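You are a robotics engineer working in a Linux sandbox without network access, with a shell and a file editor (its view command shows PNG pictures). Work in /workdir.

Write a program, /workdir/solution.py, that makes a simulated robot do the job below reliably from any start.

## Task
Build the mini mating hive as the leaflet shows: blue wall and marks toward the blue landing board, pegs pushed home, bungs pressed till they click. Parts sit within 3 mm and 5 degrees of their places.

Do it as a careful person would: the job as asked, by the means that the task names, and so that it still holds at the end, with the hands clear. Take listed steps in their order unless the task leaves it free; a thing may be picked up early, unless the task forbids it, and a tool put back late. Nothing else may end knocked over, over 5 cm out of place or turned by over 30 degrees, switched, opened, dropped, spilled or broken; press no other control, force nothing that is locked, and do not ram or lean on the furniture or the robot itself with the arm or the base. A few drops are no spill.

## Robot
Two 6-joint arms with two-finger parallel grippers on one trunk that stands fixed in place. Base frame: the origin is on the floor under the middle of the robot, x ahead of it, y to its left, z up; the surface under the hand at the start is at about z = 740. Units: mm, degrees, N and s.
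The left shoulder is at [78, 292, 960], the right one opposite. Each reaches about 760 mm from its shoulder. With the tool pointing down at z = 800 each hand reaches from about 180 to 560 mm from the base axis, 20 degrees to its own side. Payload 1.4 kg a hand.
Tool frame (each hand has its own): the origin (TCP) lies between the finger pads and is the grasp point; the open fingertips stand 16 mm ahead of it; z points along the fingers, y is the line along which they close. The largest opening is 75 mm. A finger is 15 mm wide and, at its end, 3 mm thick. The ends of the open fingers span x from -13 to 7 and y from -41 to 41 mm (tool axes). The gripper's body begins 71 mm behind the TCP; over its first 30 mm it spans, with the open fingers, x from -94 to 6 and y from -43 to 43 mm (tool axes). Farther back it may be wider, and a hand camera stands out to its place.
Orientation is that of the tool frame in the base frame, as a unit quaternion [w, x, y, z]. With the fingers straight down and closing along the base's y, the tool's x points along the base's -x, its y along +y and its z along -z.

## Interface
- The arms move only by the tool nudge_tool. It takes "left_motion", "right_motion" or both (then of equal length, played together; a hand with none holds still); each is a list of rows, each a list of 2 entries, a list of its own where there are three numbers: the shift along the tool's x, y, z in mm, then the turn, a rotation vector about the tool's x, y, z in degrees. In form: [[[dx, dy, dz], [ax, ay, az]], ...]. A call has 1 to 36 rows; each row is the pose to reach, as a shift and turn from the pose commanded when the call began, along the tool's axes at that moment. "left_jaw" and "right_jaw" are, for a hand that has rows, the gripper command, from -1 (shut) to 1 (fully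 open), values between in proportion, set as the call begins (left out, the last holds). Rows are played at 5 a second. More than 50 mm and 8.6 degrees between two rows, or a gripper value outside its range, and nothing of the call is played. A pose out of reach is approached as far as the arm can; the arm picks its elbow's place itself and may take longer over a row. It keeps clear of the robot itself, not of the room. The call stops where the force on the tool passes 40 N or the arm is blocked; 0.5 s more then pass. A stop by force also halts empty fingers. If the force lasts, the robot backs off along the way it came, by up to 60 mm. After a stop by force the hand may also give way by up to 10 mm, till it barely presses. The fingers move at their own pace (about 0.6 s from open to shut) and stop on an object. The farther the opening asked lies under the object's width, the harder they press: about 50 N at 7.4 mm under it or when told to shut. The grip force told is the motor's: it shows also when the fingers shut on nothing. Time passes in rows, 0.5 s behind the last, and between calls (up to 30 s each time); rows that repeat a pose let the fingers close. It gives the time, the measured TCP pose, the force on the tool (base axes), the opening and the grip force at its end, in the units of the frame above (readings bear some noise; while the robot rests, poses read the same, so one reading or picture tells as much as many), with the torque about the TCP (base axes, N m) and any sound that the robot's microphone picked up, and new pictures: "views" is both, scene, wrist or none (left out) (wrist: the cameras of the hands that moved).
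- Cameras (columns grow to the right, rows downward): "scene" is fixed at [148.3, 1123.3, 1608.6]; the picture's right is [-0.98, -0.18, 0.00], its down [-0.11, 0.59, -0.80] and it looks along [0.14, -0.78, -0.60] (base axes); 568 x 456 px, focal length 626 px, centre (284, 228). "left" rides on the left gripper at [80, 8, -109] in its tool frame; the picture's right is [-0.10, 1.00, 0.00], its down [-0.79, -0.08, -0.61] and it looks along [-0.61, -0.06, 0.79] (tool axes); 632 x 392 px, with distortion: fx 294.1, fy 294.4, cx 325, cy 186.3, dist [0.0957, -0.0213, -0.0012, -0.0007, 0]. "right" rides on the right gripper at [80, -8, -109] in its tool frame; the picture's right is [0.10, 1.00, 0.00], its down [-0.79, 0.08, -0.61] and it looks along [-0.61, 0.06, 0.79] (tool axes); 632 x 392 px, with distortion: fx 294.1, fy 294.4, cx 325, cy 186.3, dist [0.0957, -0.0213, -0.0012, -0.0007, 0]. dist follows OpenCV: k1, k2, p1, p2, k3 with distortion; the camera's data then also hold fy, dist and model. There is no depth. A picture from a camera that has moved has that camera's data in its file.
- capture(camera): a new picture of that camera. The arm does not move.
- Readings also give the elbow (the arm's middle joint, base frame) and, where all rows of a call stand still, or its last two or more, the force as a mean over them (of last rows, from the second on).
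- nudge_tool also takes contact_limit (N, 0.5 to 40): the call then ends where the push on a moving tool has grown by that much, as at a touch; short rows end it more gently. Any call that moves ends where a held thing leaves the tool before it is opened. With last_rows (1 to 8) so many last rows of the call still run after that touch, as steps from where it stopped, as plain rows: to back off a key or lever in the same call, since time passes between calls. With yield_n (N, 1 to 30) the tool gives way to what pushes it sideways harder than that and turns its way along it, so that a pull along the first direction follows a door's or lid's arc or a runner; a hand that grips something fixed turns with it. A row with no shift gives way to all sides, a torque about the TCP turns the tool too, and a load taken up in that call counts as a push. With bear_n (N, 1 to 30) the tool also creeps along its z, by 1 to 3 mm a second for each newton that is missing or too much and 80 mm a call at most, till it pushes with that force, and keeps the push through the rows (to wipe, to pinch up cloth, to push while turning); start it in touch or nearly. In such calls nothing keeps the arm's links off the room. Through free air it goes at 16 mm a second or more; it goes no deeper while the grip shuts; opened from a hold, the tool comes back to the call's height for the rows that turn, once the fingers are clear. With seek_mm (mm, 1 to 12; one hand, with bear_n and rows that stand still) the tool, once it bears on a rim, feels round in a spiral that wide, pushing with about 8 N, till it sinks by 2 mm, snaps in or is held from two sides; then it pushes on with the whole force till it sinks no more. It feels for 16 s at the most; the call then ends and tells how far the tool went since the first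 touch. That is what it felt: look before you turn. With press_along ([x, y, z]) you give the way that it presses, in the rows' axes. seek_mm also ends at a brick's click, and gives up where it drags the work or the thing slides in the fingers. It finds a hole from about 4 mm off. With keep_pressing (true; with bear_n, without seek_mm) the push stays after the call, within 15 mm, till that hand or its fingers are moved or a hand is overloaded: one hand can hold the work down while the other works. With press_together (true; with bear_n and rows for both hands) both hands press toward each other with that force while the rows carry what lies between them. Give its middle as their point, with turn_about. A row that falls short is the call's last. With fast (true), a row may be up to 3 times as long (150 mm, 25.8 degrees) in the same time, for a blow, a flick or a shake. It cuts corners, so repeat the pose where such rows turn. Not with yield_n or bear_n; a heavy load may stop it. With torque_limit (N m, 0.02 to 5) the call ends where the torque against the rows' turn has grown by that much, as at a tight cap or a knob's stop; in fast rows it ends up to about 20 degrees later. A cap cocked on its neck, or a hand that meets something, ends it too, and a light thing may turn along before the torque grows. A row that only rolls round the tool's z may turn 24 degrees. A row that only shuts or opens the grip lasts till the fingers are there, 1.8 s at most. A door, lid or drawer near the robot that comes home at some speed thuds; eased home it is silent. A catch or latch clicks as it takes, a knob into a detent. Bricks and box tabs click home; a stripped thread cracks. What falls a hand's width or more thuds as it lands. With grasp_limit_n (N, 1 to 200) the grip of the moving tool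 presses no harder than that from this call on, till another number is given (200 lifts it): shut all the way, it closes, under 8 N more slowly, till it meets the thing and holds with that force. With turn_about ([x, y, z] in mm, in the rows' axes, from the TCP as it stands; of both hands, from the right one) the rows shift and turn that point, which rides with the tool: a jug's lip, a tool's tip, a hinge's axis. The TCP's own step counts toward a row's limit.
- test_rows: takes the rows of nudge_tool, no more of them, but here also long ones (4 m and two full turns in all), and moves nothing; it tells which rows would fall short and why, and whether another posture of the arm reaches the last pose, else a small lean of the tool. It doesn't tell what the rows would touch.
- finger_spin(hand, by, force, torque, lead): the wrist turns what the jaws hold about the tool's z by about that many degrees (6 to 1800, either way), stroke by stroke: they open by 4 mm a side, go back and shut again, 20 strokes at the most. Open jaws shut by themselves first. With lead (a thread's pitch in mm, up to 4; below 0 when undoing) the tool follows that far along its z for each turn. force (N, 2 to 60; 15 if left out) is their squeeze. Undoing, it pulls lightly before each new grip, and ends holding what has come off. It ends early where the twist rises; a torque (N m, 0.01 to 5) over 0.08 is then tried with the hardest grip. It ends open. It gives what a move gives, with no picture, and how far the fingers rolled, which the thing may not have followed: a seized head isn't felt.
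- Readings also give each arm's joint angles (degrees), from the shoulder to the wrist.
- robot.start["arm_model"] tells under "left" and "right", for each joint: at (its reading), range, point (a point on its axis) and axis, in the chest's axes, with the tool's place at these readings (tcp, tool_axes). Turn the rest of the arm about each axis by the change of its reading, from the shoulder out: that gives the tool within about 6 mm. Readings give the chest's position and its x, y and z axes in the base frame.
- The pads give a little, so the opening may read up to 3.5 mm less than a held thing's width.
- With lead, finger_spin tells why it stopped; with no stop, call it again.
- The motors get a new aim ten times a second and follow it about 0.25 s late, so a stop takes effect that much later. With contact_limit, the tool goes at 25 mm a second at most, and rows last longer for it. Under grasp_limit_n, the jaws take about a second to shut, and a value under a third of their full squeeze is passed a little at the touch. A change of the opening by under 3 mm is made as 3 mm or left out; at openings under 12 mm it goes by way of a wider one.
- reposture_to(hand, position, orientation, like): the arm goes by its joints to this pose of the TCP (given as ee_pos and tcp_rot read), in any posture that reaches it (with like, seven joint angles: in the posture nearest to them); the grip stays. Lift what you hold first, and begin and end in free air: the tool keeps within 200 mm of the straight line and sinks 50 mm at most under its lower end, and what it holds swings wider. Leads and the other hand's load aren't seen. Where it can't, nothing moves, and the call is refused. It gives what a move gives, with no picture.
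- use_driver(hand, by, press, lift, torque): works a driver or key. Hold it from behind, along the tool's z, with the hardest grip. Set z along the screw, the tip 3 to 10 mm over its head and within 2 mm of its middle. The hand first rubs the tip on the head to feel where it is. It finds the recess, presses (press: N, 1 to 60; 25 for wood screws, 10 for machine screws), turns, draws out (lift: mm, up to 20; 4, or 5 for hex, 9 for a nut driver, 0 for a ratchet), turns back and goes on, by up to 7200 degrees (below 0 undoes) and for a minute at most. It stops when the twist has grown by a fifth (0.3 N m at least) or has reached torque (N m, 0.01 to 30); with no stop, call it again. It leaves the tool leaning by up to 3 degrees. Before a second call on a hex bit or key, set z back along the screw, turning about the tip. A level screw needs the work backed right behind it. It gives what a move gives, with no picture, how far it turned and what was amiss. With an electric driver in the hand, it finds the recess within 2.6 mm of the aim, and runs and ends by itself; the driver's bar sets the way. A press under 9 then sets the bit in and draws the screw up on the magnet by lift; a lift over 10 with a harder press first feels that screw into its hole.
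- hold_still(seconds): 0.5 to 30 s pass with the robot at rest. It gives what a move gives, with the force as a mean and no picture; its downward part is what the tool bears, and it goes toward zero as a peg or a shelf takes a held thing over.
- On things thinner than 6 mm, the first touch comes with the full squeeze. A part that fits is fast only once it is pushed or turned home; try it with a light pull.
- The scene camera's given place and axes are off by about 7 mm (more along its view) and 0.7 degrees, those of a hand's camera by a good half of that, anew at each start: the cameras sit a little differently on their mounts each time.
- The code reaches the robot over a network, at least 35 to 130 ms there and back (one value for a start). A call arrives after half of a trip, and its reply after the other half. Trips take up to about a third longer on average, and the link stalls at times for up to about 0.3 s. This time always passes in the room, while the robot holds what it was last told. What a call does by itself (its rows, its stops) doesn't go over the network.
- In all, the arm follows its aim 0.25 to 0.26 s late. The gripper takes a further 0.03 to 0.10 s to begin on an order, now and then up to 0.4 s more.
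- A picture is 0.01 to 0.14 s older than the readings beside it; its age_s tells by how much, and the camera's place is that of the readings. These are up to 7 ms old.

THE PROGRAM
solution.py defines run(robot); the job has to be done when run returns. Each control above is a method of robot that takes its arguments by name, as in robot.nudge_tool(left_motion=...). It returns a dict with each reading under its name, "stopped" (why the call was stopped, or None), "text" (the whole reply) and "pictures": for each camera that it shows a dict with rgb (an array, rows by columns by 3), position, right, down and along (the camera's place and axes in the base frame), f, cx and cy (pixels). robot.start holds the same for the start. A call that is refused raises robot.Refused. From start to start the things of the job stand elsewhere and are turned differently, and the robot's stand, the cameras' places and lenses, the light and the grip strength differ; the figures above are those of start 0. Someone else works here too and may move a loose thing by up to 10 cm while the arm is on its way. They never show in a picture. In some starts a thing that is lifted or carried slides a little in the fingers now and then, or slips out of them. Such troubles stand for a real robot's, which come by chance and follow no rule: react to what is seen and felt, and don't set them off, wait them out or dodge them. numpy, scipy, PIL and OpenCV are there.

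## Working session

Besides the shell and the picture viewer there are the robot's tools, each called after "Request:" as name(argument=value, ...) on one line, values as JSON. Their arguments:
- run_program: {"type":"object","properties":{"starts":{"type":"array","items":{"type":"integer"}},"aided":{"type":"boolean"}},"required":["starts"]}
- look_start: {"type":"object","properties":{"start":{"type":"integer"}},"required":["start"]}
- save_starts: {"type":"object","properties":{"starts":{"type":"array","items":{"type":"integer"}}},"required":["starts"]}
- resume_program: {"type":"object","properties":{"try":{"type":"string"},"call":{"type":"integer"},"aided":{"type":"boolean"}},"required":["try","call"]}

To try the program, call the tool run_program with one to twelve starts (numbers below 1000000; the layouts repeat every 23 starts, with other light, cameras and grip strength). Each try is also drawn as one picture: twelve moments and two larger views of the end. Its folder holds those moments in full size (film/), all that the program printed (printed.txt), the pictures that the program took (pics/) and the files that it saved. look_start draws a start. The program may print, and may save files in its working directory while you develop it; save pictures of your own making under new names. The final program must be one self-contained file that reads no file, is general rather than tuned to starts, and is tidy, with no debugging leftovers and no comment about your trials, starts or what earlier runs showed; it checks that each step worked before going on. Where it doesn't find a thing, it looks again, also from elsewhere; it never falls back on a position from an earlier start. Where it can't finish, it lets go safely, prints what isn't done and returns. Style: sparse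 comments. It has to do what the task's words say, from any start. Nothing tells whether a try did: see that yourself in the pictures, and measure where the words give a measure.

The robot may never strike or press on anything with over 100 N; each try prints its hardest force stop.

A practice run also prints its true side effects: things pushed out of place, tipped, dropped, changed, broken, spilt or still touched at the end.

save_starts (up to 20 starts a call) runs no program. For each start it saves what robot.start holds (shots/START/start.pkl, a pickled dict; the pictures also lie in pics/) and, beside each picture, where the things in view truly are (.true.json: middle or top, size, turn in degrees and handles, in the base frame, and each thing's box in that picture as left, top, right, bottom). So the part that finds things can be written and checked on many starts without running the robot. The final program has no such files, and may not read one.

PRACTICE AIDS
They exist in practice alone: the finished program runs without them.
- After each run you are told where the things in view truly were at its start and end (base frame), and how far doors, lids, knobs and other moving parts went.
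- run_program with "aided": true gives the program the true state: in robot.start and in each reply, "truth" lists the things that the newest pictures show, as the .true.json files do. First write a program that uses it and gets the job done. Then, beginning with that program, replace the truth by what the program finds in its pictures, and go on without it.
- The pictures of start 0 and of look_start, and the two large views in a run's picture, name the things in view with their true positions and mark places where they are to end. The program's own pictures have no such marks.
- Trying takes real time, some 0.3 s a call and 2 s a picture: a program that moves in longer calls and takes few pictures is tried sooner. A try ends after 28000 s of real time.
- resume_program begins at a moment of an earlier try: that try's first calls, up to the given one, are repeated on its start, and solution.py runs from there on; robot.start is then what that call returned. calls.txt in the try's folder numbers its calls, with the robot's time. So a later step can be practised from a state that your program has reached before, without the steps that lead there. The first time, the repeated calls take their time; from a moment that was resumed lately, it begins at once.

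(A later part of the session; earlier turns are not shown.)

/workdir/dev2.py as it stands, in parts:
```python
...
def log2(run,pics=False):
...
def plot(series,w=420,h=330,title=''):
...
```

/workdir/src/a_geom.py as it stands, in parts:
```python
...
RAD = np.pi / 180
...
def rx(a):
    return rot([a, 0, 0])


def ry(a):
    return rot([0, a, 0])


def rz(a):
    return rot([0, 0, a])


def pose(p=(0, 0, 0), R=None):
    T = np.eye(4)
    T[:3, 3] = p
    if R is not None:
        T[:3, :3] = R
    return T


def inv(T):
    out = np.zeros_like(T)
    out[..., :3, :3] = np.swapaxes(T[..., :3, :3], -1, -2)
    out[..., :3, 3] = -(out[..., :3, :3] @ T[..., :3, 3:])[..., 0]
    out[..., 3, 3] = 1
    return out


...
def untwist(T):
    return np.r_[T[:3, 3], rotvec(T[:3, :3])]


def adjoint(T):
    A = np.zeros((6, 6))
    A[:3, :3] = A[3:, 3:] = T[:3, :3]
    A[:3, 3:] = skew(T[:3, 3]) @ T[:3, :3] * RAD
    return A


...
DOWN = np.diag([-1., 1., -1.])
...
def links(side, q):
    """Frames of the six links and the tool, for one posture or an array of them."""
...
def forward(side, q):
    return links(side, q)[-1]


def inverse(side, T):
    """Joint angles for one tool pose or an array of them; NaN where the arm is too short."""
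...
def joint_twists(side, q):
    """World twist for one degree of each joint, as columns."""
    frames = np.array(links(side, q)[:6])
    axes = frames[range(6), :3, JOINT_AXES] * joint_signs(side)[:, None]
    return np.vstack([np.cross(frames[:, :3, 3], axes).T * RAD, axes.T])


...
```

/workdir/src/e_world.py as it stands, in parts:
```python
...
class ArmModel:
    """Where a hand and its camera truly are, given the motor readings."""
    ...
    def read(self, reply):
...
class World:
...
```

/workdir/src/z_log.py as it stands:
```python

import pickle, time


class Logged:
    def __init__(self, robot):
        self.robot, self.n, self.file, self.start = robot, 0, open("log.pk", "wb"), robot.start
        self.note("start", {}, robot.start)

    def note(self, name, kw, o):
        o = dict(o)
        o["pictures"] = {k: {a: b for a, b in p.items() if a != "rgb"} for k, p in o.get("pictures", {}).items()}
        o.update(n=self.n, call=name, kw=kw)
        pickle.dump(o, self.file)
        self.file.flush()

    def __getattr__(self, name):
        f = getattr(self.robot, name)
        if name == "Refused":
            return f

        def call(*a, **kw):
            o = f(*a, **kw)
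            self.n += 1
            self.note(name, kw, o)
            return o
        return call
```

View /workdir/v/a.png

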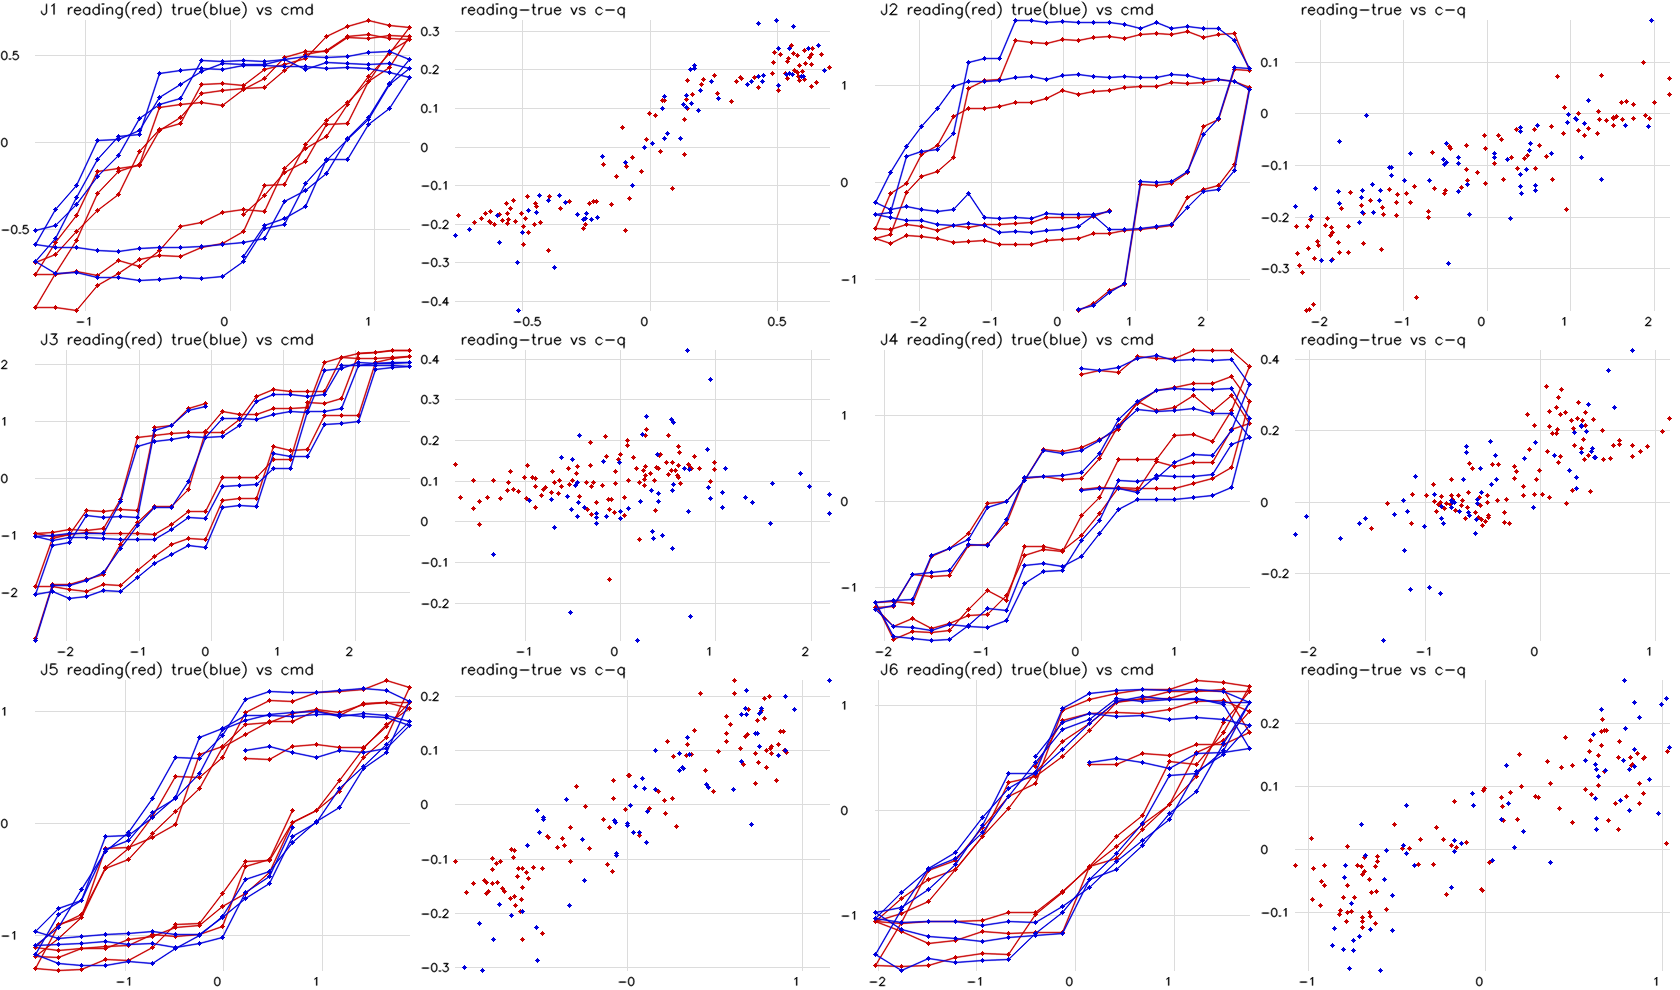

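```bash
cd /workdir; python3 - <<'E'
exec(open('dev2.py').read())
L=log2('009_start1');D=np.load('v/D.npy');c,q,t=D[:,:6],D[:,6:12],D[:,12:18];tau=[];Wr=[];X=[]
for o,qq,cc in zip(L[5:],q,c):
    T=forward(1,qq);J=adjoint(pose(-T[:3,3]))@joint_twists(1,qq);tau.append(-(J[:3].T@np.array(o['left_wrist_force'])/1000/RAD+J[3:].T@np.array(o['left_ft_torque'])));Wr.append(np.r_[o['left_wrist_force'],o['left_ft_torque']]);X.append(J@(cc-qq))
tau=np.array(tau);e=c-q;A=np.c_[e,np.ones(len(e))];K=np.linalg.lstsq(A,tau,rcond=None)[0];print(K.T,(A@K-tau).std(0),tau.std(0))
A=np.c_[X,np.ones(len(e))];K=np.linalg.lstsq(A,np.array(Wr),rcond=None)[0];np.set_printoptions(precision=3);print(K.T,(A@K-Wr).std(0),np.std(Wr,0));print(q[0])
np.set_printoptions(precision=2)
for k in range(0,60):print(k,e[k,1:4],(t[k]-t[k-1])[1:4],tau[k,1:4])
E
```

```text
[[ 0.36 -0.04  0.03 -0.02 -0.   -0.03 -0.02]
 [-0.17 -0.01  0.79  0.22 -0.12 -0.07 -0.09]
 [-0.23 -0.42  1.02  0.34 -0.24 -0.13 -0.1 ]
 [-0.16 -0.55  0.74  0.3  -0.22 -0.12 -0.07]
 [-0.15  0.01  0.02  0.02  0.05 -0.01  0.  ]
 [ 0.04  0.03 -0.05 -0.02  0.02  0.07  0.  ]] [0.22 0.57 0.84 0.7  0.08 0.06] [0.28 0.81 1.37 1.25 0.11 0.1 ]
[[-2.531  1.016 -0.615 -4.622 -8.973  0.215 -0.185]
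 [ 0.839 -0.459  0.208  1.937  2.924 -0.059  0.053]
 [-0.722  0.296 -0.299 -1.224 -2.568  0.122 -0.173]
 [-0.004  0.001 -0.004 -0.067 -0.016 -0.001 -0.005]
 [-0.009  0.006 -0.01  -0.021 -0.083 -0.002 -0.01 ]
 [ 0.003  0.006  0.    -0.02   0.011 -0.052  0.002]] [3.051 1.177 0.951 0.021 0.03  0.021] [5.092 1.874 1.298 0.04  0.045 0.042]
[18.963 53.127 46.693 80.371 90.593 19.893]
0 [ 1.52 -1.4  -0.14] [ 0.27  1.26 -0.36] [-1.24 -2.34 -2.11]
1 [ 1.66 -1.54  0.02] [ 0.04 -0.07  0.02] [-1.13 -1.88 -1.59]
2 [ 1.76 -1.48  0.23] [ 0.13 -0.26  0.01] [-1.31 -2.36 -2.08]
3 [ 1.9  -1.68  0.44] [ 0.09 -0.1  -0.05] [-0.89 -2.13 -2.09]
4 [ 1.09 -0.46  0.3 ] [ 1.05 -1.52  0.2 ] [-0.26 -1.37 -1.58]
5 [ 1.32 -0.72  0.55] [-0.    0.02 -0.02] [-0.31 -0.96 -1.03]
6 [ 1.51 -0.92  0.69] [ 0.01 -0.02  0.01] [-0.85 -1.63 -1.51]
7 [ 1.62 -1.18  0.87] [0.1  0.03 0.02] [-0.44 -1.21 -1.26]
8 [ 1.37 -0.98  0.69] [ 0.38 -0.48  0.34] [-1.6  -2.46 -2.03]
9 [ 1.51 -1.15  0.81] [ 0.16 -0.05  0.09] [-1.31 -2.45 -2.23]
10 [ 1.21 -0.54  0.29] [ 0.53 -0.85  0.28] [-1.49 -2.54 -2.25]
11 [ 1.43 -0.31  0.28] [-0.02  0.04 -0.01] [-0.13 -0.55 -0.63]
12 [ 0.84 -0.02 -0.09] [ 0.29 -0.12  0.07] [-1.45 -2.3  -1.96]
13 [ 0.63  0.25 -0.14] [ 0.13  0.03 -0.03] [0.42 0.67 0.55]
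14 [ 0.44  0.36 -0.29] [-0.    0.11 -0.  ] [1.11 0.98 0.45]
15 [ 0.17  0.63 -0.59] [ 0.02 -0.02  0.02] [-0.35 -0.65 -0.6 ]
16 [-0.02  0.59 -0.45] [-0.01  0.25 -0.2 ] [0.47 1.11 1.09]
17 [-0.25  0.57 -0.52] [ 0.05  0.24 -0.17] [0.22 0.45 0.43]
18 [-0.45  0.61 -0.62] [-0.05  0.15 -0.11] [1.07 1.66 1.38]
19 [-0.63  0.73 -0.77] [ 0.04  0.16 -0.04] [1.03 1.57 1.29]
20 [-0.87  0.99 -0.98] [ 0.02 -0.03  0.03] [0.7  0.84 0.55]
21 [-1.07  0.54 -0.81] [ 0.    0.71 -0.34] [0.86 1.73 1.59]
22 [-1.26  0.74 -0.76] [-0.    0.03 -0.25] [1.42 2.29 1.94]
23 [-1.48  0.99 -0.93] [ 0.02 -0.01 -0.07] [1.01 2.02 1.9 ]
24 [-1.66  0.31 -0.77] [-0.01  0.92 -0.37] [0.87 1.73 1.59]
25 [-1.88  0.61 -0.78] [ 0.02 -0.05 -0.1 ] [1.39 2.23 1.85]
26 [-2.12  0.83 -0.89] [-0.01 -0.   -0.09] [0.9  1.77 1.62]
27 [-1.94  0.48 -0.53] [-0.39  0.57 -0.51] [1.11 2.18 1.98]
28 [-2.15  0.71 -0.74] [-0.01  0.01 -0.  ] [0.49 1.69 1.8 ]
29 [-2.28  0.94 -0.92] [-0.04  0.05 -0.03] [0.85 2.21 2.22]
30 [-1.78  0.24 -0.31] [-0.73  0.91 -0.39] [0.84 2.21 2.2 ]
31 [-1.86  0.41 -0.2 ] [-0.16  0.02 -0.03] [0.14 0.71 0.82]
32 [-2.03  0.62 -0.  ] [-0.02  0.02 -0.01] [0.19 1.05 1.21]
33 [-2.08  0.4   0.16] [-0.05  0.03  0.  ] [0.67 2.07 2.14]
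34 [-1.86  0.17  0.11] [-0.58 -0.01  0.17] [-0.18  0.27  0.52]
35 [-2.03 -0.05  0.08] [-0.02 -0.01  0.19] [-0.61 -0.25  0.16]
36 [-1.77 -0.32  0.38] [-0.02  0.02 -0.02] [-0.25  1.03  1.53]
37 [-1.63  0.04 -0.05] [-0.03 -0.52  0.52] [-0.77 -0.53 -0.09]
38 [-1.4  -0.19  0.14] [-0.   -0.04  0.02] [-0.63 -0.27  0.13]
39 [-1.17 -0.43  0.38] [-0.04  0.04 -0.03] [-0.7  -0.35  0.07]
40 [-0.91 -0.7   0.39] [-0.01 -0.01  0.11] [-1.13 -1.37 -0.89]
41 [-0.7  -0.81  0.32] [ 0.02 -0.11  0.27] [-0.91 -1.28 -0.96]
42 [-0.5  -0.64  0.22] [-0.02 -0.43  0.28] [-1.32 -1.69 -1.2 ]
43 [-0.24 -0.65  0.42] [-0.07 -0.2   0.11] [-0.2   0.22  0.45]
44 [-0.02 -0.89  0.61] [ 0.01 -0.01  0.  ] [-0.06  0.05  0.13]
45 [ 0.2  -1.12  0.8 ] [-0.01  0.01 -0.01] [-0.35  0.15  0.46]
46 [ 0.37 -1.33  0.93] [ 0.02 -0.05  0.03] [-0.59 -0.74 -0.51]
47 [ 0.57 -1.54  1.07] [ 0.01 -0.03  0.02] [-0.59 -0.75 -0.52]
48 [ 0.78 -1.74  1.13] [ 0.03 -0.08  0.09] [-0.71 -1.2  -1.  ]
49 [ 0.95 -0.89  0.55] [ 0.11 -0.97  0.8 ] [-1.08 -1.99 -1.78]
50 [ 1.16 -0.61  0.07] [-0.14 -0.56  0.35] [-0.82 -1.62 -1.52]
51 [ 1.35 -0.83 -0.03] [ 0.   -0.   -0.01] [-0.6  -1.48 -1.51]
52 [ 1.55 -1.07 -0.22] [ 0.   -0.   -0.01] [-1.03 -1.97 -1.83]
53 [ 1.75 -1.26 -0.37] [ 0.03 -0.03  0.02] [-1.07 -2.09 -1.96]
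54 [ 1.95 -1.48 -0.52] [ 0.02 -0.01 -0.02] [-1.09 -1.71 -1.48]
55 [ 1.88 -1.19 -0.56] [ 0.18 -0.08 -0.13] [-1.4  -2.01 -1.64]
56 [ 2.01 -0.98 -0.5 ] [ 0.16  0.05 -0.21] [-0.36 -1.02 -1.09]
57 [ 2.19 -0.78 -0.31] [ 0.02  0.01 -0.39] [ 0.13 -0.65 -0.96]
58 [ 2.18 -0.53 -0.27] [ 0.19 -0.02 -0.22] [ 0.32 -0.26 -0.6 ]
59 [ 1.61 -0.29 -0.45] [ 0.84 -0.01 -0.03] [-0.12 -1.12 -1.42]
```

```bash
cd /workdir
cat > src/t6.py <<'E'
def ori(yaw=0,pitch=0,lean=0): return rz(yaw)@ry(-pitch)@rx(lean)@DOWN
def run(robot):
    robot=Logged(robot);W=World();AA=[ArmModel(W,'left'),ArmModel(W,'right')];o=robot.start
    for A in AA:A.read(o);A.c=A.q.copy()
    def play(cs,**kw):
        for A,c in zip(AA,cs):
            C=forward(A.side,A.c);rows=[untwist(inv(C)@forward(A.side,x)) for x in c];kw[A.name+'_motion']=[[r[:3].tolist(),r[3:].tolist()] for r in rows];A.c=np.array(c[-1])
        o=robot.nudge_tool(**kw)
        for A in AA:A.read(o)
    def go(Ts):
        play([[A.c+(inverse(A.side,T)-A.c)*min(k,14)/14 for k in range(1,17)] for A,T in zip(AA,Ts)])
    def band(A,q):
        r=np.hypot(*(links(A.side,q)[4][:2,3]-[60,300*A.side]));return np.array([.5,.0036*r,1.1,.7,.8,.8])
    rng=np.random.default_rng(1);R=[];sg=np.array([1,1,-1,1,1,1])
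    go([pose([380,300,990],ori(20)),pose([380,-300,990],ori(0))])
    H=[pose([480,300,930],ori(70)),pose([380,-250,930],ori(0,15))];go(H)
    for trial in range(8):
      for k in (1.,1.4,1.8,2.3):
        gs=[inverse(A.side,pose(rng.uniform(-5,5,3))@h) for A,h in zip(AA,H)];bs=[band(A,g) for A,g in zip(AA,gs)];s=rng.choice([-1,1],6)
        play([[g+b*s*x for x in (1.2,2.2,2.2)] for g,b in zip(gs,bs)]);pre=[A.c-A.q for A in AA];e0=[A.q-g for A,g in zip(AA,gs)]
        last=(-1)**trial;am=[k*last*(-1)**i for i in range(13)]
        if trial>=4:am=am[:8]+[a*f for a,f in zip(am[8:],(.9,.8,.7,.55,.4))]
        play([[g+b*s]+[g]+[g+b*sg*a for a in am]+[g] for g,b in zip(gs,bs)])
        R.append((trial,k,s,bs,pre,e0,[A.q-g for A,g in zip(AA,gs)]))
    pickle.dump(R,open('R.pk','wb'))
E
python3 - <<'E'
s=open('src/t6.py').read()
s=s.replace("o=robot.nudge_tool(**kw)","kw['left_motion']=kw['left_motion'];o=robot.nudge_tool(fast=True,**kw)")
open('src/t6.py','w').write(s)
E
cat src/a_geom.py src/b_shape.py src/d_view.py src/e_world.py src/z_log.py src/t6.py > solution.py
```

```text
(no output)
```

Request:
run_program(starts=[1,15], aided=true)

```text
start 1: the program ran to its end; ended at 170 s after 66 calls; force stops 0; side effects: none; picture: runs/010_start1/film.png
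truly, at the start (base frame, mm): hive floor middle [445.0, 139.0, 747.0], turned -96.0 degrees; long side wall middle [520.0, 470.0, 807.0], turned -87.0 degrees; long side wall middle [553.0, 472.0, 807.0], turned -87.0 degrees; entrance wall middle [418.0, 465.0, 811.0], turned -87.0 degrees; vent wall middle [451.0, 467.0, 811.0], turned -87.0 degrees; feeder partition middle [487.0, 468.0, 800.0], turned -87.0 degrees; floor screen middle [286.0, 206.0, 750.0], turned 98.0 degrees; feeder cup middle [663.0, -261.0, 788.0], turned 42.0 degrees; feeder ladder middle [402.0, -283.0, 789.0], turned 66.0 degrees; mini frame middle [452.0, -118.0, 788.0], turned -114.0 degrees; mini frame middle [487.0, -133.0, 788.0], turned -114.0 degrees; mini frame middle [522.0, -149.0, 788.0], turned -114.0 degrees; mini frame middle [556.0, -164.0, 788.0], turned -114.0 degrees; entrance slide middle [203.0, 108.0, 798.0], turned -89.0 degrees; vent slide middle [249.0, 109.0, 798.0], turned -89.0 degrees; inner cover middle [254.0, -207.0, 751.0], turned -103.0 degrees
truly, at the end (base frame, mm): hive floor middle [445.0, 139.0, 747.0], turned -96.0 degrees; long side wall middle [520.0, 470.0, 807.0], turned -87.0 degrees; long side wall middle [553.0, 472.0, 807.0], turned -87.0 degrees; entrance wall middle [418.0, 465.0, 811.0], turned -87.0 degrees; vent wall middle [451.0, 467.0, 811.0], turned -87.0 degrees; feeder partition middle [487.0, 468.0, 800.0], turned -87.0 degrees; floor screen middle [286.0, 206.0, 750.0], turned 98.0 degrees; feeder cup middle [663.0, -261.0, 788.0], turned 42.0 degrees; feeder ladder middle [402.0, -283.0, 789.0], turned 66.0 degrees; mini frame middle [452.0, -118.0, 788.0], turned -114.0 degrees; mini frame middle [487.0, -133.0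, 788.0], turned -114.0 degrees; mini frame middle [522.0, -149.0, 788.0], turned -114.0 degrees; mini frame middle [556.0, -164.0, 788.0], turned -114.0 degrees; entrance slide middle [203.0, 108.0, 798.0], turned -89.0 degrees; vent slide middle [249.0, 109.0, 798.0], turned -89.0 degrees; inner cover middle [254.0, -207.0, 751.0], turned -103.0 degrees

start 15: the program ran to its end; ended at 166 s after 66 calls; force stops 0; side effects: none; picture: runs/010_start15/film.png
truly, at the start (base frame, mm): hive floor middle [495.0, 130.0, 747.0], turned -90.0 degrees; long side wall middle [611.0, 448.0, 807.0], turned -78.0 degrees; long side wall middle [643.0, 455.0, 807.0], turned -78.0 degrees; entrance wall middle [511.0, 426.0, 811.0], turned -78.0 degrees; vent wall middle [543.0, 433.0, 811.0], turned -78.0 degrees; feeder partition middle [578.0, 441.0, 800.0], turned -78.0 degrees; floor screen middle [340.0, 241.0, 750.0], turned -76.0 degrees; feeder cup middle [611.0, -237.0, 788.0], turned 123.0 degrees; feeder ladder middle [514.0, -317.0, 789.0], turned -85.0 degrees; mini frame middle [527.0, -95.0, 788.0], turned -85.0 degrees; mini frame middle [565.0, -91.0, 788.0], turned -85.0 degrees; mini frame middle [603.0, -88.0, 788.0], turned -85.0 degrees; mini frame middle [641.0, -85.0, 788.0], turned -85.0 degrees; entrance slide middle [352.0, -52.0, 744.0], turned 99.0 degrees; vent slide middle [287.0, 182.0, 752.0], turned -133.0 degrees; inner cover middle [355.0, -260.0, 751.0], turned 90.0 degrees
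truly, at the end (base frame, mm): hive floor middle [495.0, 130.0, 747.0], turned -90.0 degrees; long side wall middle [611.0, 448.0, 807.0], turned -78.0 degrees; long side wall middle [643.0, 455.0, 807.0], turned -78.0 degrees; entrance wall middle [511.0, 426.0, 811.0], turned -78.0 degrees; vent wall middle [543.0, 433.0, 811.0], turned -78.0 degrees; feeder partition middle [578.0, 441.0, 800.0], turned -78.0 degrees; floor screen middle [340.0, 241.0, 750.0], turned -76.0 degrees; feeder cup middle [611.0, -237.0, 788.0], turned 123.0 degrees; feeder ladder middle [514.0, -317.0, 789.0], turned -85.0 degrees; mini frame middle [527.0, -95.0, 788.0], turned -85.0 degrees; mini frame middle [565.0, -91.0, 788.0], turned -85.0 degrees; mini frame middle [603.0, -88.0, 788.0], turned -85.0 degrees; mini frame middle [641.0, -85.0, 788.0], turned -85.0 degrees; entrance slide middle [352.0, -52.0, 744.0], turned 99.0 degrees; vent slide middle [287.0, 182.0, 752.0], turned -133.0 degrees; inner cover middle [355.0, -260.0, 751.0], turned 90.0 degrees
```

```bash
cd /workdir; ls; ls src runs; wc -l src/*.py dev2.py
```

```text
A.pkl
dev.py
dev2.py
f1.py
f2.py
f3.py
k0.py
m1.py
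m10.py
m2.py
m3.py
m4.py
m5.py
m6.py
m7.py
m8.py
m9.py
mont.py
pics
pnp.pkl
runs
shots
solution.py
src
start0
up.py
v
runs:
002_start1
004_start0
005_start1
006_start15
006_start21
006_start35
006_start36
007_start36
008_start1
008_start15
008_start21
009_start1
009_start7
010_start1
010_start15

src:
a_geom.py
b_shape.py
c_parts.py
d_view.py
e_world.py
exp.py
kin.py
t1.py
t2.py
t3.py
t4.py
t5.py
t6.py
vis0.py
z_log.py
  165 src/a_geom.py
   93 src/b_shape.py
   88 src/c_parts.py
  144 src/d_view.py
  215 src/e_world.py
   37 src/exp.py
   38 src/kin.py
   29 src/t1.py
   32 src/t2.py
   25 src/t3.py
   46 src/t4.py
   19 src/t5.py
   25 src/t6.py
  101 src/vis0.py
   27 src/z_log.py
  106 dev2.py
 1190 total
```

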